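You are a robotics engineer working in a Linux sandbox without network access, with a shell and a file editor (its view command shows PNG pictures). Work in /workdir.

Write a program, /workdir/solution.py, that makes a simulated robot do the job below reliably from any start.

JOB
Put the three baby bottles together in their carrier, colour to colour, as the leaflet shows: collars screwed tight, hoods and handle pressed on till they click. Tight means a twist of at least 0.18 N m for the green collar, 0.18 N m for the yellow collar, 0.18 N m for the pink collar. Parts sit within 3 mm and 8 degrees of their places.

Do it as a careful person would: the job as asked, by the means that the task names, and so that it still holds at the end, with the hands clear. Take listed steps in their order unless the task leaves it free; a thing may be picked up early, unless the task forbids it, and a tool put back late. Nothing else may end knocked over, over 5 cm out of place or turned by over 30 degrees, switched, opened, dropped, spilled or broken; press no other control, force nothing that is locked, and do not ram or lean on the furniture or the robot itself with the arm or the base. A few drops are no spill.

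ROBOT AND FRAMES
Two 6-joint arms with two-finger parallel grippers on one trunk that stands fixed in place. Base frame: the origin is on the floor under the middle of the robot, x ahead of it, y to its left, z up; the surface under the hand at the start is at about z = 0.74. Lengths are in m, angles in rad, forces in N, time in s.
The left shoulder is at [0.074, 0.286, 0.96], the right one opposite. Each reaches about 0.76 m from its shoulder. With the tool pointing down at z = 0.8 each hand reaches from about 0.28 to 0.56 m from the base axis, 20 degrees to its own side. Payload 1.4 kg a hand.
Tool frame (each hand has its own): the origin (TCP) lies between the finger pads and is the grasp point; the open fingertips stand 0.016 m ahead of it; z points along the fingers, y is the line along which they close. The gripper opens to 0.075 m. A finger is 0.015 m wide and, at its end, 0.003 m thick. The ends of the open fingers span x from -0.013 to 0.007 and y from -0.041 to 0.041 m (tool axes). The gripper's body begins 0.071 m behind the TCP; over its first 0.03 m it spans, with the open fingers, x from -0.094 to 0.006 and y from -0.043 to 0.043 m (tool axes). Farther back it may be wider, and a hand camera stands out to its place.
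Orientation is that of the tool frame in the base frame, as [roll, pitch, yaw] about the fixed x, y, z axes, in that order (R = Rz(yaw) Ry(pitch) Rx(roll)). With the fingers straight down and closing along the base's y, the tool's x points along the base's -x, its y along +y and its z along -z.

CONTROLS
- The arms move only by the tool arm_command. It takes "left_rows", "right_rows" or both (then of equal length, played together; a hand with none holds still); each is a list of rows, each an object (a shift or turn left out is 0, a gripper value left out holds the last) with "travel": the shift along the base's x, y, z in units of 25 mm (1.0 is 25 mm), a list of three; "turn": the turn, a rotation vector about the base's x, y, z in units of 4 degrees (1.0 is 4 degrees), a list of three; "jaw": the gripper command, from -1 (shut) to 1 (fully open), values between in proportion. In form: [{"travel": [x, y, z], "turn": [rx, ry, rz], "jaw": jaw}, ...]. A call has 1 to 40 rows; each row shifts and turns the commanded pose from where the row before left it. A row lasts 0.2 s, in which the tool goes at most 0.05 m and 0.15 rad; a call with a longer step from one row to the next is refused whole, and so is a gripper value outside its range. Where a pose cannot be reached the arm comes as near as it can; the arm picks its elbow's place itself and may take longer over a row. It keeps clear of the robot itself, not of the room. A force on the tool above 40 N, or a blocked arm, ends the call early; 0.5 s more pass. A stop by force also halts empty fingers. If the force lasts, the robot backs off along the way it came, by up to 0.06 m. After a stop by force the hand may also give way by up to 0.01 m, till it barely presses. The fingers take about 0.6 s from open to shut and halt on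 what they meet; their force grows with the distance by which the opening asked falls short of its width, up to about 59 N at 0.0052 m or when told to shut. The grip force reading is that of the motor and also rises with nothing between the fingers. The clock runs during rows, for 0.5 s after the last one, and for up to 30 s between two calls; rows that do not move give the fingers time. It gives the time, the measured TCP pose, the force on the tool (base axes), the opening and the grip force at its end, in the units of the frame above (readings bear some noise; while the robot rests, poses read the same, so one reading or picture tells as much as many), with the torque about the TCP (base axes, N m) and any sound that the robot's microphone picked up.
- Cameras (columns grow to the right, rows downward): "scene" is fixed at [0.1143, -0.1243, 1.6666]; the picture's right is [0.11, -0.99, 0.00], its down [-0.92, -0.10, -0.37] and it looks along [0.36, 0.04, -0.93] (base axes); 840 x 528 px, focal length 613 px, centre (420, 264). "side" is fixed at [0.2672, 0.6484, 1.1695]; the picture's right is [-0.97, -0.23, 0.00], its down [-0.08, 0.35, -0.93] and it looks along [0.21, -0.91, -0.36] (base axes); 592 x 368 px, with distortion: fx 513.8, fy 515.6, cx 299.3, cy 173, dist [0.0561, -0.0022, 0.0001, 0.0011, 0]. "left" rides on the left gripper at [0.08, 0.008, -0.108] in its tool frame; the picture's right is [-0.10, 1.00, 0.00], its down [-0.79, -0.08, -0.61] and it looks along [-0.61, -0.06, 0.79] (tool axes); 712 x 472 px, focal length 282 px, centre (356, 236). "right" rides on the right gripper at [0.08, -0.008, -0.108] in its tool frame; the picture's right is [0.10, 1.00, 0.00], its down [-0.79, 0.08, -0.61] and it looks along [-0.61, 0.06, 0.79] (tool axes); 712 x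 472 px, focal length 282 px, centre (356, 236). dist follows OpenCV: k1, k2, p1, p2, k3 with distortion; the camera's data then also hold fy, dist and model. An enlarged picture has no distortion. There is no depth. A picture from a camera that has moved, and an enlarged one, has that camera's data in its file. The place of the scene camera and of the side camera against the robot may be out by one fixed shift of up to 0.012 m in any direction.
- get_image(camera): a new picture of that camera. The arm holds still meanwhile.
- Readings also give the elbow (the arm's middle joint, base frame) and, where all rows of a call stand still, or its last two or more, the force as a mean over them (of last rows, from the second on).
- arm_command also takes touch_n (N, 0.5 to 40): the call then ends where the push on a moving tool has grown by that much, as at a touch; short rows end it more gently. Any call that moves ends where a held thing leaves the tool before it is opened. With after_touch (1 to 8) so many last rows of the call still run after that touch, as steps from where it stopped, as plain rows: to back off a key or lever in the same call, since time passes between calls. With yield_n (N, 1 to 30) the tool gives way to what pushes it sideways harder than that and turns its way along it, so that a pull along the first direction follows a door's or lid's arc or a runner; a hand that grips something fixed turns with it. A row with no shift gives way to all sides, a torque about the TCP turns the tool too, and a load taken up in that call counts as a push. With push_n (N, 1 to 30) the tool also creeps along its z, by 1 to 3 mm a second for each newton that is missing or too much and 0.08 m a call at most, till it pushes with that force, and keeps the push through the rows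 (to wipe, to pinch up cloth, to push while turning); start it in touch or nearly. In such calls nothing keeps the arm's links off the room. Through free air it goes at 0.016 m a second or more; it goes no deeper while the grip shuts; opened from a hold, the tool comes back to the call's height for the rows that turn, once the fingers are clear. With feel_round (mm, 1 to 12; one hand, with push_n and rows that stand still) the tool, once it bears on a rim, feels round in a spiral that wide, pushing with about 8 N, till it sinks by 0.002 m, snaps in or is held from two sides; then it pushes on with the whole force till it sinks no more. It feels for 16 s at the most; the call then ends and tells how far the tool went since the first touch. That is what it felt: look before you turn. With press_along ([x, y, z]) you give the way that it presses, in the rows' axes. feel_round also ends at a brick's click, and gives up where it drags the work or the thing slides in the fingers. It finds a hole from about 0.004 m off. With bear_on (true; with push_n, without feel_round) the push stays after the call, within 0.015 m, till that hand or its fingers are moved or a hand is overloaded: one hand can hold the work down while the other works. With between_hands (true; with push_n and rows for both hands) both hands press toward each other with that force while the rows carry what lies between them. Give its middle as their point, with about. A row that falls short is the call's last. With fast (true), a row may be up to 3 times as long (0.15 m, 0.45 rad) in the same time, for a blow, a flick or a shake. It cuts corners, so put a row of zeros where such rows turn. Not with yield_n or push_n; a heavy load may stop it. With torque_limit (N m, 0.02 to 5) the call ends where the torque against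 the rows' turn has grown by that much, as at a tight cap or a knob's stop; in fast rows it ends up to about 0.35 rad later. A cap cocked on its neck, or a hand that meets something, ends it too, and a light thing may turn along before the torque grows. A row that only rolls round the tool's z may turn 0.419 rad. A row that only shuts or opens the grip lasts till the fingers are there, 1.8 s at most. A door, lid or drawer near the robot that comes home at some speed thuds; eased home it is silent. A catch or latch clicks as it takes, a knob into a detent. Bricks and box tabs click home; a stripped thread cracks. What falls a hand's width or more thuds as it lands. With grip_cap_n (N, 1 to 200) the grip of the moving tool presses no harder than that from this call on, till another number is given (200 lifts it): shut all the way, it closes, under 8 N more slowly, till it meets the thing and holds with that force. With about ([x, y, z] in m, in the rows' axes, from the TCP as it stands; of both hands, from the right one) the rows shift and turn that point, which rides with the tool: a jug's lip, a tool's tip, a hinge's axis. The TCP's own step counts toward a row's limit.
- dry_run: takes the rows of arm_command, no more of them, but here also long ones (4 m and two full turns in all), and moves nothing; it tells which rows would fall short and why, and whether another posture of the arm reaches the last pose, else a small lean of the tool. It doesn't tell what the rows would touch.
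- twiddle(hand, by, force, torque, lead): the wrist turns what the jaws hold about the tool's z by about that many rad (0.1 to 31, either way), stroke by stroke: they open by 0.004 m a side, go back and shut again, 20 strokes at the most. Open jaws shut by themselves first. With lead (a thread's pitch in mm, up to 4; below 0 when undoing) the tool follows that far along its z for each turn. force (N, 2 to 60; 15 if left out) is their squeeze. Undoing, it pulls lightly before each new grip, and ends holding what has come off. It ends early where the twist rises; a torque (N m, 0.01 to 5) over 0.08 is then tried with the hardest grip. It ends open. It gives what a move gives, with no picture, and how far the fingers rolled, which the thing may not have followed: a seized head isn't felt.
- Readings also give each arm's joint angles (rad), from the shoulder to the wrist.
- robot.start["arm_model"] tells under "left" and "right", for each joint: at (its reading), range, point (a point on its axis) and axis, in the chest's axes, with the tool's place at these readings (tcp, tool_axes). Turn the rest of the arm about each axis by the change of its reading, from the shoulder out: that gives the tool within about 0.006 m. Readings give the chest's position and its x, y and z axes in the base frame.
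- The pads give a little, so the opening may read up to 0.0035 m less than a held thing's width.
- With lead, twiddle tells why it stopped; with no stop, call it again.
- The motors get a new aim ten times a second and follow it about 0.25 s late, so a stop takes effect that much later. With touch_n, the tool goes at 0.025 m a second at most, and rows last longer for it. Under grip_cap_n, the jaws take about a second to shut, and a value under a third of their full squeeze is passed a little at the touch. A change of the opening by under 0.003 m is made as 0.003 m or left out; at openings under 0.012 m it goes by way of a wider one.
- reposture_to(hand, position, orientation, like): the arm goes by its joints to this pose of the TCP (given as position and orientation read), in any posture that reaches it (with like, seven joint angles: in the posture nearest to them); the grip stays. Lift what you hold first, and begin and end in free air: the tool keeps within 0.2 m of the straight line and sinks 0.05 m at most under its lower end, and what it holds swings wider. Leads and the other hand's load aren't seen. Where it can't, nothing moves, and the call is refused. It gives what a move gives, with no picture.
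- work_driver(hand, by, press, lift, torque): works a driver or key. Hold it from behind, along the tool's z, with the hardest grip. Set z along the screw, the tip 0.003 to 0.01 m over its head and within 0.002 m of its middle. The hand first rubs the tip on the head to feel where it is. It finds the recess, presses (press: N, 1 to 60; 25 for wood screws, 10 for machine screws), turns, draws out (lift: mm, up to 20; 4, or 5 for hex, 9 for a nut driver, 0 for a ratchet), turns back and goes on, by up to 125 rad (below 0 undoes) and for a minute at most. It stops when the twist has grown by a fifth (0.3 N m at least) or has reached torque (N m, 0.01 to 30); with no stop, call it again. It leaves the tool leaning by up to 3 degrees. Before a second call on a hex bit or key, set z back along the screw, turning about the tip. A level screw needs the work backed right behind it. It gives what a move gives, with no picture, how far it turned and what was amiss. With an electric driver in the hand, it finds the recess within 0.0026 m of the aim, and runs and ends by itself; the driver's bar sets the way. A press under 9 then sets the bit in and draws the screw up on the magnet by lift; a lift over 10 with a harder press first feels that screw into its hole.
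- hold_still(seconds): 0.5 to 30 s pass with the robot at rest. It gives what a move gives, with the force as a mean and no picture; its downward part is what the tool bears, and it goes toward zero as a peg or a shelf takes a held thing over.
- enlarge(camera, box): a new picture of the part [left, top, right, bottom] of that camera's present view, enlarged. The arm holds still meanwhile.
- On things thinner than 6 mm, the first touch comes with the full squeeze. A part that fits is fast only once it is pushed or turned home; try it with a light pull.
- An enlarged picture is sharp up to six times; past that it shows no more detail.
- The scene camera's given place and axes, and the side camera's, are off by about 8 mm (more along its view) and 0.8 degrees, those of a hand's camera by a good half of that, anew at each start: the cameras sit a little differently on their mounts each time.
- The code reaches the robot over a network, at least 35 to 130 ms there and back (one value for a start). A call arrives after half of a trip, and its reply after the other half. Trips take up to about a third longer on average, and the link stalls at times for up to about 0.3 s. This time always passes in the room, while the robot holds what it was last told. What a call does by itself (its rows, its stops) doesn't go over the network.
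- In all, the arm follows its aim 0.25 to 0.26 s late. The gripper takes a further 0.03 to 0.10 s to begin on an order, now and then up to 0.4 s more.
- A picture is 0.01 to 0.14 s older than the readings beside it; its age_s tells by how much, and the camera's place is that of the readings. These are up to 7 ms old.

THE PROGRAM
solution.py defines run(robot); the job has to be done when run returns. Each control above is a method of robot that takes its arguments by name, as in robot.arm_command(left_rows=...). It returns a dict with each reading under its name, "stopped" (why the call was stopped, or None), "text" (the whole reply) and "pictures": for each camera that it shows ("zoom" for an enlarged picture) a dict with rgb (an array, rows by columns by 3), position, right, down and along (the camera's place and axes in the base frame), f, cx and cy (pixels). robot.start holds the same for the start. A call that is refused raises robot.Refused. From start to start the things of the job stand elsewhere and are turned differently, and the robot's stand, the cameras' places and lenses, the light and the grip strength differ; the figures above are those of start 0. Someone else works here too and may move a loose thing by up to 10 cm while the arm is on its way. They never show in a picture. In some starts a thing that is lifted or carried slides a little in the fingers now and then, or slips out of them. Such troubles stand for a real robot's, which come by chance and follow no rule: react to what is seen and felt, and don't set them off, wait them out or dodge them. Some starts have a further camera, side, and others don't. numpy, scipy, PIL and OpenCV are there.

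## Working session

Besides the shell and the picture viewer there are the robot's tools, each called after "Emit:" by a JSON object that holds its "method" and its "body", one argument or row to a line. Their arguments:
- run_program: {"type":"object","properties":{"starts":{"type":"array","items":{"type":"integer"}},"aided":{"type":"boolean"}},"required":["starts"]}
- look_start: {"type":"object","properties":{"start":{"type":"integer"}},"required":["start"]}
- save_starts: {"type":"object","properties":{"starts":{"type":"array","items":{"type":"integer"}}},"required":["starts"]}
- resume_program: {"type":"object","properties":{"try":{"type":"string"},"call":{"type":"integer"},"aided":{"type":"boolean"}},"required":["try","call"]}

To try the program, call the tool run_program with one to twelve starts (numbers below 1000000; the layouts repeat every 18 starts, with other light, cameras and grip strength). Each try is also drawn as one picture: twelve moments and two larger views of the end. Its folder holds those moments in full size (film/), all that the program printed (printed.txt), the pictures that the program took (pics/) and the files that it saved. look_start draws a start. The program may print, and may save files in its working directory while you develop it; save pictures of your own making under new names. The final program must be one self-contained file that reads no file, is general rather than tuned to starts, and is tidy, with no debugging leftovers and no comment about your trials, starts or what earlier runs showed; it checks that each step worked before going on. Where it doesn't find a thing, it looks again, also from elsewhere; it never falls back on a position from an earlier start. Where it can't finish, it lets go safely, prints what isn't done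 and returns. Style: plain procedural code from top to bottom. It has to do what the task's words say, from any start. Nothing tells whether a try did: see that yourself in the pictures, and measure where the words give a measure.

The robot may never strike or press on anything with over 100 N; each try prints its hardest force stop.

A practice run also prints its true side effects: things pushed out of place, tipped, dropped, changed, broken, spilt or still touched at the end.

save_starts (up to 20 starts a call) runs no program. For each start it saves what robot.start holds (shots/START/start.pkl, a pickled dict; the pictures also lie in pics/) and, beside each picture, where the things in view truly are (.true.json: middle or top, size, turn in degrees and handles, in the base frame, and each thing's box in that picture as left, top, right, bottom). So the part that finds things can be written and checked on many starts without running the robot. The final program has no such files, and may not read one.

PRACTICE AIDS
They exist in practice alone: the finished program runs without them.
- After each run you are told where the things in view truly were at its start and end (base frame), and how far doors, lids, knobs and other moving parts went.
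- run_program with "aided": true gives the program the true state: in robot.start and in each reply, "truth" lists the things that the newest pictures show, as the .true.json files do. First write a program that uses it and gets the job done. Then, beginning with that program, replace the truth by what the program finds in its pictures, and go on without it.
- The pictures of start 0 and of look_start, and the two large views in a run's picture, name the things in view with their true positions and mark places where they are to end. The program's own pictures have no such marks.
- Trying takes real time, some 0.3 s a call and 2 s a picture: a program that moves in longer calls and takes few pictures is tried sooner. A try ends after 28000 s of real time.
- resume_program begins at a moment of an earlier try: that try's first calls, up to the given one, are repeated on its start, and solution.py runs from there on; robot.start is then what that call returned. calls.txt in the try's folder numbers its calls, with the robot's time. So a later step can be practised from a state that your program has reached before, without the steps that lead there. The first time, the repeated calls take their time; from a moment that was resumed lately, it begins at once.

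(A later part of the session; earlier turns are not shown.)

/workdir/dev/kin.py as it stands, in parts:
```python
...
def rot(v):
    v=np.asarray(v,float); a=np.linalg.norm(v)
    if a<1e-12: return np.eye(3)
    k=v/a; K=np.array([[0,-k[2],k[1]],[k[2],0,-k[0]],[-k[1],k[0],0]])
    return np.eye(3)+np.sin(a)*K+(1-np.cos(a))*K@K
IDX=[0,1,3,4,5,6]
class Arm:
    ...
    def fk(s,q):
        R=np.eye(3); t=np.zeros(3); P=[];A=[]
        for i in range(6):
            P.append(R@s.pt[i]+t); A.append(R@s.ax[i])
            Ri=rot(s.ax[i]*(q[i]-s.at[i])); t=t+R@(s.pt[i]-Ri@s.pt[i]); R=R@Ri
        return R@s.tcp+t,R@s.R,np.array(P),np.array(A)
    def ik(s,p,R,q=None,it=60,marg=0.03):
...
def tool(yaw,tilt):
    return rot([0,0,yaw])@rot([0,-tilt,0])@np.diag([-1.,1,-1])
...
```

View /workdir/view/a.png

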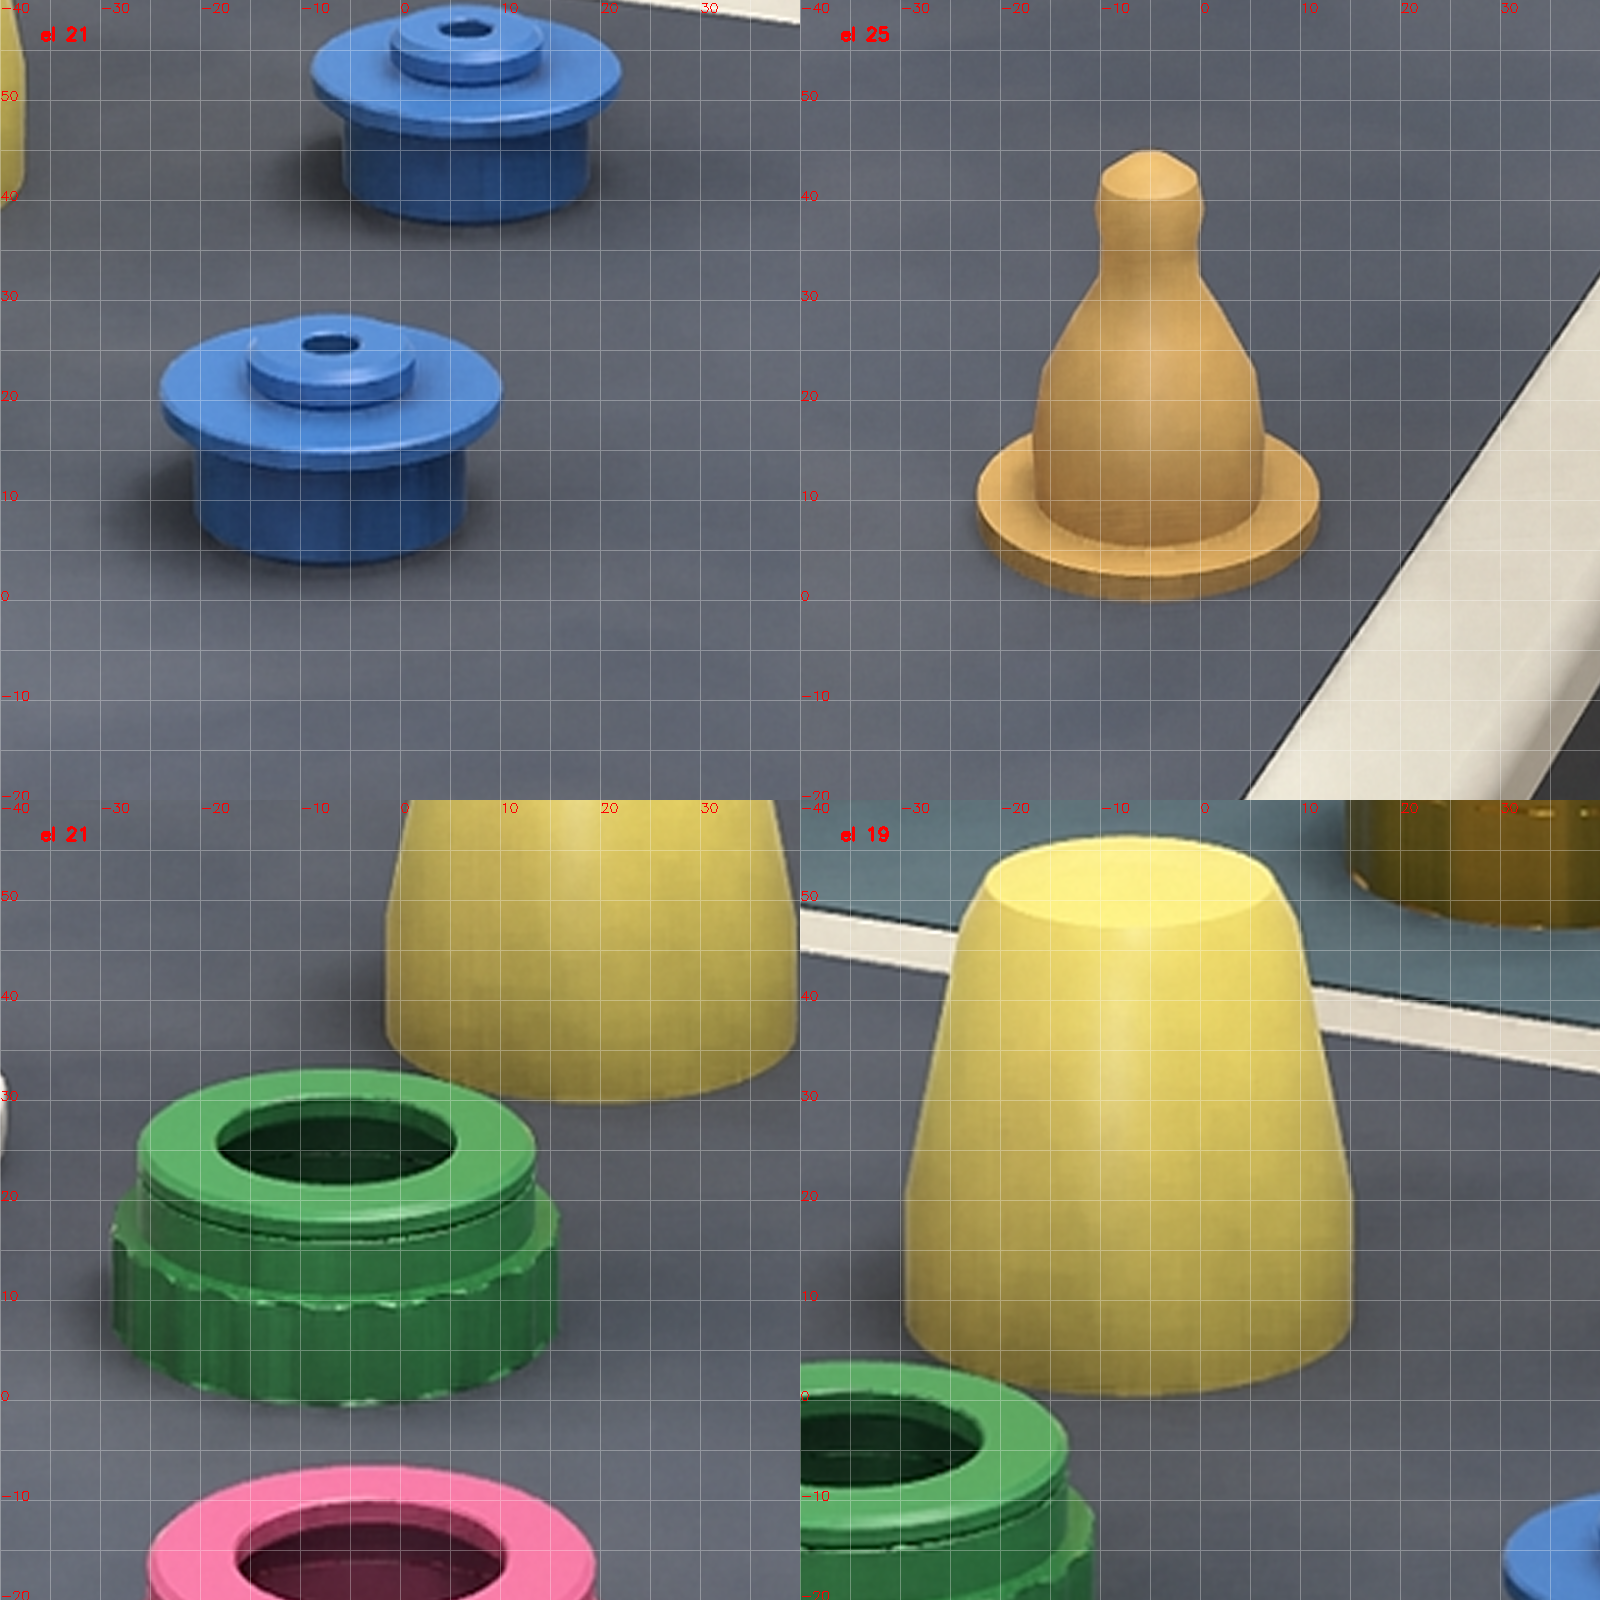

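View /workdir/view/b.png

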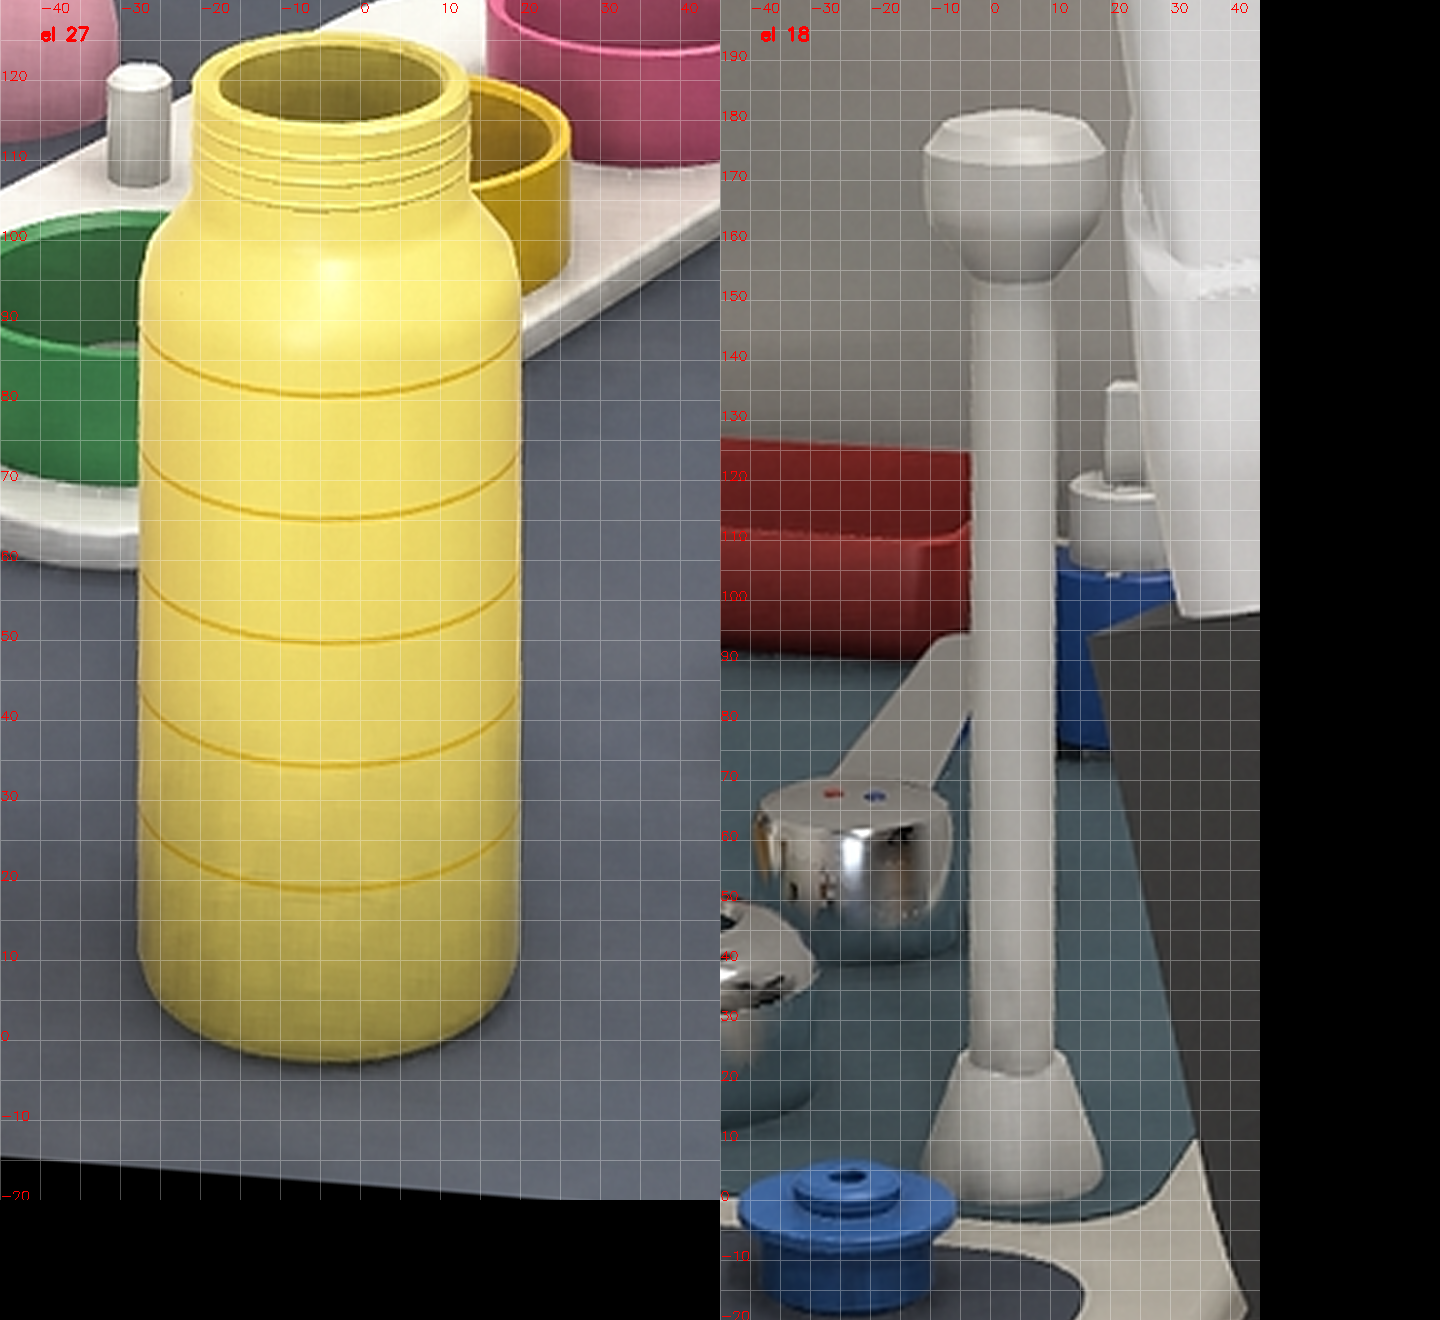

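```bash
cd /workdir; python3 -c "
import pickle
for s in range(18):
    d=pickle.load(open(f'shots/{s}/start.pkl','rb'))
    print(s,[(c,p['rgb'].shape[:2],p['f'],p['cx'],p['cy'],p.get('model'),None if 'dist' not in p else p['dist'][:2].tolist()) for c,p in d['pictures'].items() if c!='side'])
"
cat > dev/mv.py <<'E'
import numpy as np, pickle, sys
sys.path.insert(0,'/workdir/dev')
from kin import *
class Rig:
    def __init__(s,robot,model=None):
        s.robot=robot; s.r=robot.start; s.log=[]
        s.arm={h:Arm(robot.start,h) for h in ('left','right')}
        s.cmd={h:s.pose(h) for h in s.arm}
    def pose(s,h): return np.array(s.r[h+'_position']),Rot.from_euler('xyz',s.r[h+'_orientation']).as_matrix()
    def q(s,h): return np.array(s.r[h+'_joint angles'])[IDX]
    def play(s,h,poses,jaw=None,**k):
        rows=[];p0,R0=s.cmd[h]
        for p,R in poses:
            row={'travel':((p-p0)/0.025).tolist(),'turn':(Rot.from_matrix(R@R0.T).as_rotvec()/np.radians(4)).tolist()}
            if jaw is not None: row['jaw']=jaw
            rows.append(row);p0,R0=p,R
        for i in range(0,len(rows),40):
            s.r=s.robot.arm_command(**{h+'_rows':rows[i:i+40]},**k)
            if s.r['stopped']: print('STOP',s.r['stopped'])
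        s.cmd[h]=(p0,R0)
        s.log.append((h,s.cmd[h],{k:v for k,v in s.r.items() if k not in('pictures','truth')}))
    def line(s,h,p,R,step=0.03,rest=1,**k):
        p0,R0=s.cmd[h]; p=np.array(p); v=Rot.from_matrix(R@R0.T).as_rotvec()
        n=int(max(np.linalg.norm(p-p0)/step,np.linalg.norm(v)/0.12))+1
        s.play(h,[(p0+(p-p0)*t,rot(v*t)@R0) for t in np.arange(1,n+1)/n]+[(p,R)]*rest,**k)
def radial(h,p): return np.arctan2(p[1]-(0.3 if h=='left' else -0.3),p[0]-0.06)
E
cat > solution.py <<'E'
import sys; sys.path.insert(0,'/workdir/dev')
from mv import *
def run(robot):
    g=Rig(robot); pics=[]
    rng=np.random.default_rng(0)
    def pic(h):
        r=robot.get_image(camera=h); pics.append((h,r['pictures'][h],g.log[-1],r.get('truth')))
    for h,sg in (('right',-1),('left',1)):
        home=g.cmd[h]
        p=home[0].copy(); p[2]=1.0; g.line(h,p,home[1])
        for x,y,z,tilt,yaw in [(.32,.25,1.0,0,0),(.35,.1,.97,0,0),(.35,.1,.97,0,40),(.35,.1,.97,0,-40),(.3,0,.95,15,0),(.45,.05,.97,20,0),(.45,.05,.95,40,0),(.45,.05,.95,40,35),(.45,.05,.95,40,-35),(.55,.0,.95,40,0),(.55,.0,.97,55,0),(.55,.0,.95,50,-30),(.55,.0,.95,50,30),(.55,.2,.97,35,0),(.4,.2,.95,30,0),(.35,.1,.97,0,0)]:
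            p=np.array([x,sg*y,z]); R=tool(radial(h,p)+np.radians(yaw),np.radians(tilt))
            g.line(h,p,R); pic(h)
        if h=='right':
            p=np.array([.52,0,.97]); R=tool(radial(h,p),np.radians(40)); g.line(h,p,R)
            a=g.arm[h]; q,ok=a.ik(p,R,g.q(h))
            for j in range(6):
                for d in (.01,.02,.03,.035,.04,.03,.02,.01,0,-.01,-.02,0):
                    q1=q.copy(); q1[j]+=d*(1 if j<3 else 2)
                    g.play(h,[a.fk(q1)[:2]]*2)
                    if d in(.04,-.02): pic(h)
        p=home[0].copy(); p[2]=1.0; g.line(h,p,home[1])
    pickle.dump((pics,g.log,robot.start),open('d.pkl','wb'))
E
```

```text
0 [('scene', (528, 840), 613.3, 420.0, 264.0, None, None), ('right', (472, 712), 281.6, 356.0, 236.0, None, None), ('left', (472, 712), 281.6, 356.0, 236.0, None, None)]
1 [('scene', (528, 840), 638.0, 420.0, 264.0, None, None), ('right', (472, 712), 281.6, 356.0, 236.0, None, None), ('left', (472, 712), 281.6, 356.0, 236.0, None, None)]
2 [('scene', (528, 840), 617.2, 420.0, 264.0, None, None), ('right', (472, 712), 281.6, 356.0, 236.0, None, None), ('left', (472, 712), 281.6, 356.0, 236.0, None, None)]
3 [('scene', (528, 840), 545.8, 420.0, 264.0, None, None), ('right', (472, 712), 281.6, 356.0, 236.0, None, None), ('left', (472, 712), 281.6, 356.0, 236.0, None, None)]
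4 [('scene', (528, 840), 725.3, 420.0, 264.0, None, None), ('right', (472, 712), 281.6, 356.0, 236.0, None, None), ('left', (472, 712), 281.6, 356.0, 236.0, None, None)]
5 [('scene', (528, 840), 625.3, 420.0, 264.0, None, None), ('right', (472, 712), 281.6, 356.0, 236.0, None, None), ('left', (472, 712), 281.6, 356.0, 236.0, None, None)]
6 [('scene', (528, 840), 579.8, 420.0, 264.0, None, None), ('right', (472, 712), 281.6, 356.0, 236.0, None, None), ('left', (472, 712), 281.6, 356.0, 236.0, None, None)]
7 [('scene', (528, 840), 725.3, 420.0, 264.0, None, None), ('right', (472, 712), 281.6, 356.0, 236.0, None, None), ('left', (472, 712), 281.6, 356.0, 236.0, None, None)]
8 [('scene', (528, 840), 684.4, 420.0, 264.0, None, None), ('right', (472, 712), 281.6, 356.0, 236.0, None, None), ('left', (472, 712), 281.6, 356.0, 236.0, None, None)]
9 [('scene', (528, 840), 673.9, 420.0, 264.0, None, None), ('right', (472, 712), 281.6, 356.0, 236.0, None, None), ('left', (472, 712), 281.6, 356.0, 236.0, None, None)]
10 [('scene', (528, 840), 521.1, 420.0, 264.0, None, None), ('right', (472, 712), 281.6, 356.0, 236.0, None, None), ('left', (472, 712), 281.6, 356.0, 236.0, None, None)]
11 [('scene', (528, 840), 725.3, 420.0, 264.0, None, None), ('right', (472, 712), 281.6, 356.0, 236.0, None, None), ('left', (472, 712), 281.6, 356.0, 236.0, None, None)]
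12 [('scene', (528, 840), 725.3, 420.0, 264.0, None, None), ('right', (472, 712), 281.6, 356.0, 236.0, None, None), ('left', (472, 712), 281.6, 356.0, 236.0, None, None)]
13 [('scene', (528, 840), 548.5, 420.0, 264.0, None, None), ('right', (472, 712), 281.6, 356.0, 236.0, None, None), ('left', (472, 712), 281.6, 356.0, 236.0, None, None)]
14 [('scene', (528, 840), 556.2, 420.0, 264.0, None, None), ('right', (472, 712), 281.6, 356.0, 236.0, None, None), ('left', (472, 712), 281.6, 356.0, 236.0, None, None)]
15 [('scene', (528, 840), 725.3, 420.0, 264.0, None, None), ('right', (472, 712), 281.6, 356.0, 236.0, None, None), ('left', (472, 712), 281.6, 356.0, 236.0, None, None)]
16 [('scene', (528, 840), 530.6, 420.0, 264.0, None, None), ('right', (472, 712), 281.6, 356.0, 236.0, None, None), ('left', (472, 712), 281.6, 356.0, 236.0, None, None)]
17 [('scene', (528, 840), 663.7, 420.0, 264.0, None, None), ('right', (472, 712), 281.6, 356.0, 236.0, None, None), ('left', (472, 712), 281.6, 356.0, 236.0, None, None)]
```

Emit:
{"method": "run_program", "body": {
  "starts": [2,17],
  "aided": true
}}

```text
start 2: the program ran to its end; ended at 161 s after 153 calls; force stops 0; side effects: none; picture: runs/005_start2/film.png
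truly, at the start (base frame, m): bottle carrier middle [0.583, -0.005, 0.753], turned -90.0 degrees; green baby bottle middle [0.615, 0.189, 0.796], turned 56.0 degrees; vent insert middle [0.717, 0.006, 0.749], turned 16.0 degrees; bottle teat middle [0.495, 0.222, 0.758], turned 109.0 degrees; yellow baby bottle middle [0.382, 0.203, 0.796], turned 130.0 degrees; vent insert middle [0.442, 0.073, 0.749], turned 161.0 degrees; bottle teat middle [0.523, 0.154, 0.758], turned -112.0 degrees; pink baby bottle middle [0.692, 0.081, 0.796], turned -176.0 degrees; vent insert middle [0.345, -0.125, 0.749], turned 114.0 degrees; bottle teat middle [0.433, -0.054, 0.758], turned 159.0 degrees; green collar middle [0.389, -0.25, 0.749], turned -95.0 degrees; green hood middle [0.677, -0.158, 0.763], turned 12.0 degrees; yellow collar middle [0.372, 0.051, 0.749], turned -24.0 degrees; yellow hood middle [0.509, -0.253, 0.763], turned 165.0 degrees; pink collar middle [0.45, -0.18, 0.749], turned 172.0 degrees; pink hood middle [0.325, -0.32, 0.763], turned 106.0 degrees
truly, at the end (base frame, m): bottle carrier middle [0.583, -0.005, 0.753], turned -90.0 degrees; green baby bottle middle [0.615, 0.189, 0.796], turned 56.0 degrees; vent insert middle [0.717, 0.006, 0.749], turned 16.0 degrees; bottle teat middle [0.495, 0.222, 0.758], turned 109.0 degrees; yellow baby bottle middle [0.382, 0.203, 0.796], turned 130.0 degrees; vent insert middle [0.442, 0.073, 0.749], turned 161.0 degrees; bottle teat middle [0.523, 0.154, 0.758], turned -112.0 degrees; pink baby bottle middle [0.692, 0.081, 0.796], turned -176.0 degrees; vent insert middle [0.345, -0.125, 0.749], turned 114.0 degrees; bottle teat middle [0.433, -0.054, 0.758], turned 159.0 degrees; green collar middle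 [0.389, -0.25, 0.749], turned -95.0 degrees; green hood middle [0.677, -0.158, 0.763], turned 12.0 degrees; yellow collar middle [0.372, 0.051, 0.749], turned -24.0 degrees; yellow hood middle [0.509, -0.253, 0.763], turned 165.0 degrees; pink collar middle [0.45, -0.18, 0.749], turned 172.0 degrees; pink hood middle [0.325, -0.32, 0.763], turned 106.0 degrees

start 17: the program ran to its end; ended at 148 s after 153 calls; force stops 0; side effects: none; picture: runs/005_start17/film.png
truly, at the start (base frame, m): bottle carrier middle [0.583, -0.055, 0.753], turned -90.0 degrees; green baby bottle middle [0.683, -0.046, 0.796], turned -179.0 degrees; vent insert middle [0.673, -0.182, 0.749], turned 83.0 degrees; bottle teat middle [0.528, 0.166, 0.758], turned -50.0 degrees; yellow baby bottle middle [0.419, 0.19, 0.796], turned -17.0 degrees; vent insert middle [0.477, -0.122, 0.749], turned 156.0 degrees; bottle teat middle [0.491, -0.022, 0.758], turned 8.0 degrees; pink baby bottle middle [0.614, 0.177, 0.796], turned 37.0 degrees; vent insert middle [0.319, -0.143, 0.749], turned -106.0 degrees; bottle teat middle [0.564, 0.104, 0.758], turned 117.0 degrees; green collar middle [0.404, -0.161, 0.749], turned 64.0 degrees; green hood middle [0.641, -0.275, 0.763], turned 112.0 degrees; yellow collar middle [0.448, 0.069, 0.749], turned -173.0 degrees; yellow hood middle [0.475, -0.198, 0.763], turned 5.0 degrees; pink collar middle [0.407, -0.061, 0.749], turned -28.0 degrees; pink hood middle [0.566, -0.299, 0.763], turned -9.0 degrees
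truly, at the end (base frame, m): bottle carrier middle [0.583, -0.055, 0.753], turned -90.0 degrees; green baby bottle middle [0.683, -0.046, 0.796], turned -179.0 degrees; vent insert middle [0.673, -0.182, 0.749], turned 83.0 degrees; bottle teat middle [0.528, 0.166, 0.758], turned -50.0 degrees; yellow baby bottle middle [0.419, 0.19, 0.796], turned -17.0 degrees; vent insert middle [0.477, -0.122, 0.749], turned 156.0 degrees; bottle teat middle [0.491, -0.022, 0.758], turned 8.0 degrees; pink baby bottle middle [0.614, 0.177, 0.796], turned 37.0 degrees; vent insert middle [0.319, -0.143, 0.749], turned -106.0 degrees; bottle teat middle [0.564, 0.104, 0.758], turned 117.0 degrees; green collar middle [0.404, -0.161, 0.749], turned 64.0 degrees; green hood middle [0.641, -0.275, 0.763], turned 112.0 degrees; yellow collar middle [0.448, 0.069, 0.749], turned -173.0 degrees; yellow hood middle [0.475, -0.198, 0.763], turned 5.0 degrees; pink collar middle [0.407, -0.061, 0.749], turned -28.0 degrees; pink hood middle [0.566, -0.299, 0.763], turned -9.0 degrees
```

```bash
ls /workdir/runs
```

```text
002_start2
003_start2
004_start8
005_start17
005_start2
```

```bash
cd /workdir; ls -l --time-style=full-iso runs/005_*/d.pkl runs/005_*/solution.py; cat > dev/an1.py <<'E'
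import sys; sys.path.insert(0,'/workdir/dev')
from mv import *
np.set_printoptions(precision=1,suppress=True,linewidth=200)
pics,log,st=pickle.load(open(sys.argv[1],'rb'))
arm={h:Arm(st,h) for h in('left','right')}
for i,(h,(p,R),r) in enumerate(log):
    a=arm[h]; q=np.array(r[h+'_joint angles'])[IDX]
    pr=np.array(r[h+'_position']); Rr=Rot.from_euler('xyz',r[h+'_orientation']).as_matrix()
    pf,Rf,P,A=a.fk(q); qc,ok=a.ik(p,R,q); qr,_=a.ik(pr,Rr,q)
    J=np.r_[np.cross(A,pf-P).T,A.T]
    tau=J.T@np.r_[r[h+'_ft_force'],r[h+'_moment']]
    if i<18 or i>=90: print(i,h[0],'fk-read',(pf-pr)*1e3,'read-cmd',(pr-p)*1e3,'dq',(qc-qr)*1e3,'tau',np.round(tau*10,1),ok)
    else: print(i,(i-18)//12,'qc',(qc-q0)*1e3,'q',(qr-q0)*1e3,'tau',np.round(tau*10,1))
    if i==17: q0=qc
E
python3 dev/an1.py runs/005_start2/d.pkl
```

```text
-rw-r--r-- 1 agent agent 48700127 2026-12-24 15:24:57.319342205 +0000 runs/005_start17/d.pkl
-rw-r--r-- 1 agent agent     1353 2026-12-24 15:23:34.643617790 +0000 runs/005_start17/solution.py
-rw-r--r-- 1 agent agent 48699877 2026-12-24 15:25:00.895342356 +0000 runs/005_start2/d.pkl
-rw-r--r-- 1 agent agent     1353 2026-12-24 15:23:35.836424463 +0000 runs/005_start2/solution.py
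0 r fk-read [-0.   0.   0.1] read-cmd [-0.2  1.1 -3.7] dq [ -3.6   1.  -16.3  12.1  -0.7  -0.6] tau [-2.4  4.1 10.8  5.6  1.1  0.2] True
1 r fk-read [ 0.1  0.1 -0. ] read-cmd [-1.1 -2.   2.3] dq [ 5.5  9.4 -0.7 -3.7  0.5  9. ] tau [-2.5  2.5 10.8  6.8  1.8 -0.9] True
2 r fk-read [ 0.5 -0.   0.6] read-cmd [2.  1.  4.5] dq [ 2.5  1.2 18.  -7.1  1.5 -7.7] tau [-6.8  2.7  9.3  7.3  2.8 -0.3] True
3 r fk-read [-0.1  0.3 -0.3] read-cmd [-0.1 -1.  -4.1] dq [  3.4 -12.1  -0.7  -1.2   0.7  -9.9] tau [-0.8 -0.9 -3.8 -3.2 -0.2  0.5] True
4 r fk-read [ 0.5 -0.1  0.4] read-cmd [-1.1  1.6 -3.8] dq [ -6.6 -18.3   9.2  -8.3  -0.6   8.2] tau [ 0.5  3.8  0.7 -2.4  0.  -0.4] True
5 r fk-read [0.5 0.3 0.5] read-cmd [ 0.8 -2.1 -4.9] dq [  5.3 -12.   -1.9  -1.9  -1.1  -6. ] tau [ -2.6  -3.  -13.5 -10.7   0.8   0.3] True
6 r fk-read [0.2 0.4 0.2] read-cmd [-0.4  0.   3.6] dq [ -1.6  16.2 -13.9  11.4  -2.2   3.7] tau [ 3.8  9.3 20.6 17.1 -1.5  0.4] True
7 r fk-read [0.5 0.4 0.6] read-cmd [-0.1  1.4 -5.2] dq [ -2.3 -15.1   4.6  -1.6   0.3  -2.9] tau [ -7.4  -4.2 -10.2  -6.3   2.4  -0.5] True
8 r fk-read [ 0.1  0.3 -0. ] read-cmd [-1.   0.2  1.5] dq [ -4.   10.5 -10.5   9.4 -10.1 -11.8] tau [ 5.9 11.7 21.4 13.  -1.1  2. ] True
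9 r fk-read [0.  0.4 0.3] read-cmd [-0.5 -2.   1.6] dq [  2.6  15.6 -19.6  16.8   1.9  10.6] tau [-7.9  6.4 19.1 13.2  2.5 -2. ] True
10 r fk-read [ 0.2 -0.  -0.5] read-cmd [-0.9  2.5  5.3] dq [-5.7 11.7 -5.6  7.7 -6.6 -9.4] tau [ 1.   4.  11.9 10.4 -0.   0.4] True
11 r fk-read [ 0.5  0.4 -0.3] read-cmd [-0.1  1.9 -8.7] dq [ -3.4 -21.   10.5  -8.3  -2.9  -4.8] tau [ -3.6   1.3 -16.4 -13.    0.8   0.3] True
12 r fk-read [0.5 0.2 0.2] read-cmd [-0.2 -1.5  4.1] dq [  1.8  16.1 -17.   14.2   1.5   8.2] tau [-8.3  4.   2.5  0.7  2.2 -1.2] True
13 r fk-read [ 0.1 -0.1  0.7] read-cmd [-3.3  0.6  4.1] dq [ -4.1  21.3 -23.9  13.3  -4.   -8.3] tau [14.3  8.7 19.  13.7 -4.2  2.3] True
14 r fk-read [ 0.2 -0.1 -0.1] read-cmd [-2.3  3.6 -7.7] dq [ -7.1  -9.4 -10.2   3.6   4.    5.1] tau [ 1.7  8.1  0.3 -4.1 -0.8 -0.4] True
15 r fk-read [ 0.2 -0.2 -0.1] read-cmd [2.6 0.3 1. ] dq [ 0.4 -7.9 11.6 -2.2 -0.1  6. ] tau [ -0.2  -9.2 -19.2 -10.8   0.2  -0.2] True
16 r fk-read [-0.2  0.3  0.7] read-cmd [-1.1 -2.1  1.1] dq [  0.5  19.1 -22.2  12.9  -5.6   0.3] tau [-2.   0.7  3.3  2.7  1.5 -0.9] True
17 r fk-read [0.4 0.  0.5] read-cmd [-1.7  0.5  1.6] dq [-1.3  2.   4.5 -9.5  2.3 -5.1] tau [ 4.  11.4 22.6 17.9 -1.4  0.9] True
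18 0 qc [10.   0.1 -0.2  0.2  0.   0. ] q [ 6.8 -2.3 -4.4  9.7 -1.   5.5] tau [-6.   1.   4.2  4.2  1.6 -0.4]
19 0 qc [20.   0.1 -0.2  0.2  0.   0. ] q [16.2 -2.4 -5.5 11.9  0.6  5. ] tau [-1.9  3.7 12.  10.7  0.3  0.5]
20 0 qc [30.   0.1 -0.2  0.2  0.   0. ] q [25.9 -3.2 -3.4  9.6 -0.3  4. ] tau [-1.   9.4 14.6 10.5 -0.1  0.3]
21 0 qc [35.   0.1 -0.2  0.2 -0.   0. ] q [30.2 -2.8 -4.4 10.3 -2.7  3.5] tau [-0.8 10.  17.5 13.   0.  -0. ]
22 0 qc [40.   0.  -0.2  0.2 -0.   0. ] q [33.9 -3.5 -3.7 10.2 -2.9  3.3] tau [ 1.   5.7 12.   9.7 -0.1  0.2]
23 0 qc [30.   0.  -0.1  0.1 -0.   0. ] q [30.3 -3.9 -2.6  2.5  1.4  3.5] tau [-1.8 -4.2 -1.5  0.6  0.8 -0. ]
24 0 qc [20.  -0.1  0.1 -0.  -0.   0. ] q [25.2 -2.4  0.3 -1.8  1.3  3.4] tau [ 3.8 -4.5 -8.4 -6.1 -1.2  0.3]
25 0 qc [10. -0.  0. -0. -0.  0.] q [14.9 -2.8  0.9 -2.1  1.1  3.2] tau [ 1.9 -6.  -2.2  0.9 -0.3  0.7]
26 0 qc [ 0. -0.  0. -0. -0.  0.] q [ 4.3 -2.4  1.  -2.6  1.4  3.5] tau [ 1.7 -4.7 -7.6 -5.  -0.4  0.5]
27 0 qc [-10.  -0.   0.  -0.   0.   0.] q [-7.1 -2.5  2.6 -2.1  0.5  2.5] tau [  2.9  -6.5 -12.   -9.1  -0.7   0.3]
28 0 qc [-20.  -0.   0.  -0.   0.   0.] q [-17.6  -0.6   0.5   0.    0.8   2.8] tau [  3.9  -6.2 -10.   -7.   -0.9   0.4]
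29 0 qc [-0.  -0.2  0.3 -0.2 -0.   0. ] q [-10.   -2.2   2.8  -1.6   1.2   3.3] tau [-6.4 -0.7 -0.2  0.3  2.2 -0.4]
30 1 qc [ 0.   9.7  0.5 -0.3  0.   0. ] q [-5.6 -1.5  6.  -4.4  2.8  2.9] tau [ -0.8 -10.   -9.2  -4.3   0.    0.2]
31 1 qc [ 0.  19.5  0.9 -0.5  0.  -0. ] q [-5.3 -0.6  6.4 -3.7 -1.3  1.5] tau [-2.7 -4.9  0.5  2.9  0.7 -0. ]
32 1 qc [ 0.  29.4  1.1 -0.6  0.  -0. ] q [-4.4  8.8  7.8 -4.6  0.2  2.2] tau [-1.1 -4.4  2.8  5.   0.3  0.6]
33 1 qc [ 0.  34.4  1.  -0.5  0.  -0. ] q [-4.  13.9  8.3 -5.1  0.5  2.6] tau [-2.3 -2.5  4.1  5.5  0.6  0.2]
34 1 qc [ 0.  39.3  1.1 -0.6  0.  -0. ] q [-4.1 18.1  8.2 -5.3 -0.8  1. ] tau [ 2.4 -6.7 -2.2  1.1 -1.1  0.8]
35 1 qc [ 0.  29.8  0.4 -0.3  0.   0. ] q [-3.7 17.3  8.7 -2.9 -0.6  1.2] tau [-3.6  3.   5.8  4.6  1.  -0.2]
36 1 qc [ 0.  20.   0.1 -0.  -0.   0. ] q [-4.6 17.9  4.5  0.6 -1.9  2.1] tau [-0.5 24.2 33.5 22.   0.5  0.7]
37 1 qc [-0.   9.9  0.   0.  -0.   0. ] q [-3.5 16.1  2.9  0.   0.8  3. ] tau [ 2.5  5.8  1.5 -1.4 -1.2  0.2]
38 1 qc [-0.  -0.3  0.4 -0.  -0.   0. ] q [-3.7 15.2  3.2  0.6  0.6  2.8] tau [-1.8 -0.  -8.9 -9.1  0.9 -0.4]
39 1 qc [ -0.  -10.4   0.5  -0.1  -0.    0. ] q [-3.9  9.   1.4  3.6  0.6  2.7] tau [ 0.4  3.3 -7.7 -9.5 -0.2  0.6]
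40 1 qc [ -0.  -20.6   0.9  -0.1  -0.    0.1] q [-3.6  7.1 -3.6  8.6  0.8  2.9] tau [ 2.1 13.3  9.7  3.1 -0.6  0.1]
41 1 qc [-0.  -0.  -0.1  0.1 -0.   0. ] q [-4.7  6.6 -1.6  6.   0.   2. ] tau [ 7.4  0.7  0.3  0.  -2.   1.2]
42 2 qc [-0.   0.1  9.8  0.2 -0.  -0. ] q [-4.8  5.8  3.2  2.  -0.   1.9] tau [ 0.5 -4.6 -5.9 -3.7  0.3 -0.1]
43 2 qc [-0.   0.1 19.7  0.3 -0.  -0. ] q [-3.7  5.9  9.   1.1 -0.6  1.2] tau [-1.7 -2.6 -8.6 -7.5  0.2  0.5]
44 2 qc [-0.   0.  29.9  0.1  0.   0. ] q [-2.3  5.  32.7  0.4  0.8  1.6] tau [ 0.2  1.9  1.8  0.5 -0.1  0.3]
45 2 qc [ 0. -0. 35.  0.  0.  0.] q [-1.8  2.4 40.4 -4.7  1.1  2. ] tau [ -2.1  -6.6 -14.7 -11.4   0.7   0. ]
46 2 qc [-0.   0.1 39.9  0.1  0.   0. ] q [-2.4  5.8 35.2  1.1  1.1  0.7] tau [ -0.7  -4.1 -13.3 -11.5  -0.   -0.2]
47 2 qc [ 0.  -0.1 30.1 -0.   0.   0. ] q [-2.5  6.8 33.1  2.1  1.1  0.7] tau [ 0.4  6.8  9.1  5.8 -0.5 -0.1]
48 2 qc [-0. -0. 20.  0. -0.  0.] q [-3.6  6.8 19.9  3.4 -1.2  0.5] tau [-1.9  6.7 11.8  8.4  0.5 -0.3]
49 2 qc [ 0.  -0.1 10.1  0.   0.   0. ] q [-2.6  4.8 18.2  1.   0.1  2.1] tau [ 0.9  8.5  8.1  4.1 -0.5 -0.3]
50 2 qc [ 0.  -0.2  0.2  0.   0.   0. ] q [-2.4  7.7  3.3  7.   0.2  2.3] tau [-0.4  6.   6.9  4.2  0.2  0.1]
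51 2 qc [ -0.  -0. -10.   0.  -0.   0.] q [-2.6  6.3 -8.9  0.6  0.1  2. ] tau [-0.6  5.5  2.4 -0.4  0.3  0.1]
52 2 qc [  0.   -0.1 -19.9  -0.   -0.    0. ] q [ -3.    5.6 -14.4   1.9  -0.1   1.8] tau [ 2.1  2.1 -0.1 -0.9 -0.6 -0.3]
53 2 qc [-0.   0.1 -0.2  0.2 -0.   0. ] q [-2.3  4.  -7.1 -2.8  0.1  0.8] tau [ -5.3  -6.7 -13.1 -10.3   1.3  -0.6]
54 3 qc [-0.   0.  -0.1 20.1 -0.  -0. ] q [-2.4  4.3 -8.9 13.6  1.   0.7] tau [  1.7 -14.6 -24.  -17.4  -0.8   0. ]
55 3 qc [-0.   0.1 -0.2 40.1 -0.  -0. ] q [-2.5  4.4 -5.9 34.5  1.5 -0.1] tau [ -3.1  -6.9 -10.1  -7.3   1.1   0.1]
56 3 qc [-0. -0. -0. 60.  0. -0.] q [-2.9  4.5 -2.7 48.4  0.7 -1.2] tau [-4.  -1.5 -6.9 -6.6  1.2 -0.7]
57 3 qc [-0. -0.  0. 70.  0. -0.] q [-0.8  4.1  0.1 61.9  3.5  1.2] tau [-0.9 -2.8 -7.3 -6.2  0.2 -0.1]
58 3 qc [-0. -0.  0. 80. -0. -0.] q [-3.7  4.7 -0.7 71.1 -1.8 -2. ] tau [  0.6  -3.9 -13.5 -12.1  -0.1  -0.2]
59 3 qc [-0.  -0.  -0.  60.1 -0.   0. ] q [-3.2  3.8  1.8 59.5  0.  -0.7] tau [  1.   -2.5 -10.4  -9.2   0.   -0.3]
60 3 qc [ 0.   0.1 -0.3 40.4 -0.  -0. ] q [-2.2  4.8 -0.9 55.1 -0.5  0.1] tau [-2.8  0.3  1.   1.2  1.1 -0.6]
61 3 qc [ 0.   0.1 -0.3 20.3 -0.  -0. ] q [-1.8  4.1 -1.4 30.3  0.7  0.4] tau [ 0.2  5.2  2.4  0.1 -0.1  0.1]
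62 3 qc [ 0.   0.1 -0.4  0.5  0.   0. ] q [-1.8  5.3 -4.5 18.2 -0.9 -0.4] tau [-2.3  6.2  7.7  4.8  0.7 -0.1]
63 3 qc [  0.    0.1  -0.4 -19.5   0.    0. ] q [-1.3  4.9 -4.8 -0.1  0.9  1.5] tau [ 0.4  5.5  4.7  2.5 -0.1  0. ]
64 3 qc [  0.    0.1  -0.4 -39.5   0.    0. ] q [ -1.5   5.5  -5.3 -21.1   0.3   2.1] tau [ 1.1  5.6 12.4 10.2 -0.1 -0.2]
65 3 qc [ 0.  0. -0.  0.  0.  0.] q [-0.9  2.7 -0.6 -8.   0.4  1.1] tau [ -4.1  -5.8 -12.7 -10.    1.1  -0.6]
66 4 qc [-0.   0.1 -0.1  0.1 20.  -0. ] q [-2.3  5.6 -4.2 -1.3 13.6  0. ] tau [ 3.7  5.2 12.3  9.6 -1.4  0.1]
67 4 qc [-0.   0.1 -0.2  0.2 40.   0. ] q [-0.2  5.1 -3.4  0.4 32.9  1.6] tau [ 0.2  1.   4.6  4.1 -0.8 -0.1]
68 4 qc [-0.   0.1 -0.1  0.1 60.   0. ] q [-0.7  4.1 -2.2 -0.8 51.6  1.2] tau [-1.4 -3.1 -3.5 -2.1  0.4 -0.3]
69 4 qc [-0.   0.1 -0.2  0.2 70.   0. ] q [-0.1  2.2 -0.9  1.9 61.   1.7] tau [  4.4  -4.  -18.8 -17.3  -1.9  -0.2]
70 4 qc [-0.   0.  -0.1  0.1 80.   0. ] q [-1.2  4.3 -2.7  1.6 70.3  0.9] tau [  1.1  -3.9 -10.   -8.1  -0.7   0.1]
71 4 qc [ 0.   0.  -0.1  0.1 60.   0. ] q [-0.9  3.8 -0.5 -1.2 65.5  1.1] tau [-0.1 -4.  -9.8 -7.9  0.2 -0.1]
72 4 qc [ 0.   0.1 -0.1  0.1 40.   0. ] q [ 0.3  5.  -3.9  2.9 51.   0.5] tau [-1.9  6.8  6.4  3.2  0.8 -0.2]
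73 4 qc [ 0.   0.2 -0.3  0.3 20.  -0. ] q [-1.8  4.4 -7.3  8.  24.9  0.4] tau [-0.1 -0.   2.4  2.6  0.7 -0.2]
74 4 qc [ 0. -0.  0. -0.  0.  0.] q [-0.5  5.8 -2.3 -1.4  9.7  1.3] tau [ -5.2  -9.1 -15.4 -11.2   1.9  -0.4]
75 4 qc [  0.   -0.    0.    0.  -19.9  -0. ] q [-0.4  2.9  3.6 -5.4 -9.4  1.4] tau [-5.   2.6  3.8  2.4  1.9 -0.5]
76 4 qc [  0.    0.1  -0.3   0.3 -40.    0. ] q [ -0.7   4.5  -7.7   6.2 -30.6   1.2] tau [-2.7  6.6  9.7  6.7  1.7 -0.5]
77 4 qc [-0.   0.2 -0.3  0.3 -0.  -0. ] q [-1.7  4.8 -8.   6.3 -8.9 -0.3] tau [-0.4 14.  19.6 13.1 -0.5  0.2]
78 5 qc [-0.   0.1 -0.1  0.1 -0.  20. ] q [ 1.7  5.1 -5.  -0.2 -3.3 12.3] tau [ 0.5 14.2 25.1 18.5 -0.4 -1.1]
79 5 qc [-0.   0.1 -0.2  0.1 -0.  40. ] q [ 1.   4.4 -5.1  0.3 -1.7 33.2] tau [ 4.4 -3.6 -5.4 -3.8 -1.6 -0.3]
80 5 qc [-0.  0. -0.  0. -0. 60.] q [-0.5  3.7 -0.6 -2.4 -3.1 52. ] tau [-3.4  0.5 -2.7 -3.1  1.  -0.8]
81 5 qc [-0.  0. -0.  0. -0. 70.] q [ 0.2  3.7 -0.3 -2.4 -2.1 66.4] tau [-0.7  1.9 -0.  -1.1  0.3 -0.3]
82 5 qc [-0.  0. -0.  0. -0. 80.] q [ 0.1  4.1 -1.3 -1.7 -2.2 66.3] tau [ 1.3  4.   4.3  2.4 -0.2 -0.7]
83 5 qc [-0.   0.  -0.1  0.1 -0.  60. ] q [ 0.8  4.  -1.2 -1.6 -2.3 63.8] tau [-0.   5.7  4.4  1.6 -0.5 -0.3]
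84 5 qc [ 0.   0.  -0.1  0.1  0.  40. ] q [-0.5  4.1 -1.4 -1.6 -2.9 45.1] tau [-2.5  5.5  7.1  4.5  0.6  0.2]
85 5 qc [-0.   0.  -0.1  0.1 -0.  20. ] q [ 0.2  4.8 -3.  -0.2 -0.6 28.7] tau [-1.7  4.9  3.8  1.5  0.5  0.2]
86 5 qc [ 0.   0.1 -0.1  0.1 -0.   0. ] q [ 0.3  5.1 -4.   0.8 -1.2 11.2] tau [ 1.8  3.2  1.8  0.1 -0.8  0.7]
87 5 qc [  0.    0.1  -0.1   0.1   0.  -20. ] q [-0.6  4.6 -2.8  0.2 -2.4 -7.1] tau [ 3.1 -1.1  1.5  2.1 -1.3  0.5]
88 5 qc [ -0.    0.1  -0.1   0.1  -0.  -40. ] q [ -3.4   3.   -0.8  -1.5  -3.2 -30.8] tau [ 11.1  -8.1 -18.6 -14.7  -3.4   1.7]
89 5 qc [ 0.   0.1 -0.1  0.1  0.  -0. ] q [ 1.5  3.2 -1.8  0.6  1.  -5.5] tau [-2.1 -5.3 -6.5 -4.1  0.4 -0.8]
90 r fk-read [ 0.1 -0.2  0.5] read-cmd [-0.6  3.1 -0.6] dq [ -4.   14.  -15.8   8.3   6.3  -6.1] tau [ 1.5  2.3 13.9  9.9 -2.7  1.6] True
91 l fk-read [0.5 0.2 0.2] read-cmd [ 0.2  0.1 -0.8] dq [  0.3  12.9 -20.   20.    0.8   0.1] tau [ 3.8  7.2 15.4  9.7 -3.4  2. ] True
92 l fk-read [0.4 0.1 0.4] read-cmd [-3.5  1.7 -0.9] dq [  5.    6.4 -12.5  -3.    3.5   6.6] tau [-3.8 -0.8 -7.3 -4.8  2.7 -1.1] True
93 l fk-read [0.  0.1 0.5] read-cmd [2.1 0.7 3.9] dq [ 7.2  5.4  9.5 -2.8  3.5 -4.9] tau [-4.4  8.  18.  12.1  1.5 -0.2] True
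94 l fk-read [0.  0.2 0.4] read-cmd [-0.5 -0.5 -3.3] dq [ -1.2 -17.    8.9  -8.6   3.8   9.7] tau [ 3.5 -0.4 -3.2 -2.9 -2.6  1.2] True
95 l fk-read [0.4 0.2 0.4] read-cmd [ 0.7  0.4 -3.5] dq [  3.9 -21.3  14.7 -12.6   2.9  -4.4] tau [  2.7  -5.4 -22.3 -18.2   0.1  -1.4] True
96 l fk-read [0.5 0.3 0.1] read-cmd [-0.1  1.5 -3.4] dq [  7.1 -13.2   5.7 -10.4  13.7   9.5] tau [ -3.3  -5.3 -17.7 -13.3   1.2  -0.4] True
97 l fk-read [-0.2  0.1  0. ] read-cmd [-0.7 -1.7  1.7] dq [ -3.   14.1 -18.   17.6   4.3   7. ] tau [ 3.8 12.2 21.9 16.7 -1.1  0.1] True
98 l fk-read [ 0.2  0.7 -0.1] read-cmd [-1.1 -1.8 -6.2] dq [ -4.7 -20.   11.2 -12.2   0.2   2.2] tau [  2.4  -5.6 -18.3 -12.5  -0.3  -0.3] True
99 l fk-read [ 0.1 -0.3  0.6] read-cmd [ 0.  -0.1  0.4] dq [  2.4   8.6 -13.3  16.5   9.7  11.5] tau [-6.2  5.3 14.4  9.8  2.1 -1.8] True
100 l fk-read [0.6 0.4 0.1] read-cmd [-0.3 -1.3  1. ] dq [ -5.2   9.  -12.3  16.5  -7.8  -5.1] tau [ 5.   5.2 14.8 10.1 -1.6  1.7] True
101 l fk-read [-0.3 -0.   0.3] read-cmd [2.  0.4 4.9] dq [ 4.6  8.9 -3.5 10.3  9.1  5.1] tau [ 1.  16.6 28.4 21.7 -0.4 -0.3] True
102 l fk-read [0.6 0.3 1.1] read-cmd [ 1.8  0.3 -6.5] dq [  2.  -21.1  19.5 -17.1   0.6   3.1] tau [  0.2  -3.1 -15.3 -11.   -0.3   0.5] True
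103 l fk-read [ 0.6  0.6 -0.1] read-cmd [-0.4 -1.4  4.9] dq [-2.4 10.3 -4.4  7.3 -1.1 -7. ] tau [ 8.   8.3 20.8 15.5 -3.2  2.4] True
104 l fk-read [-0.3  0.1 -0.7] read-cmd [ 2.3 -0.6  6.3] dq [3.  7.3 4.1 7.3 7.1 8.2] tau [-3.  -2.5 -8.2 -6.2 -0.1 -0.3] True
105 l fk-read [0.4 0.4 0.1] read-cmd [ 0.4 -0.9 -9.1] dq [ -2.9 -18.4  -1.9   4.5  -6.2  -8.8] tau [ 2.3  6.9  5.9  2.1 -0.5  0.8] True
106 l fk-read [ 0.3 -0.2  0.6] read-cmd [ 0.1  0.9 -3.2] dq [  2.4 -17.5  11.3 -13.3   0.3   1.8] tau [ -1.7  -3.7 -14.6 -10.    0.7   0.1] True
107 l fk-read [ 0.1 -0.2  0.1] read-cmd [1.8 2.9 0.3] dq [  7.7  15.  -18.7  17.6  -3.5   2.6] tau [ 1.1  7.1 16.2 10.8 -0.6  0.4] True
108 l fk-read [ 0.1  0.2 -0.3] read-cmd [0.9 0.7 3.7] dq [-2.5  2.  12.3 -4.7 -6.7 -5.4] tau [-3.4 12.  30.4 21.6 -1.2  3.2] True
```

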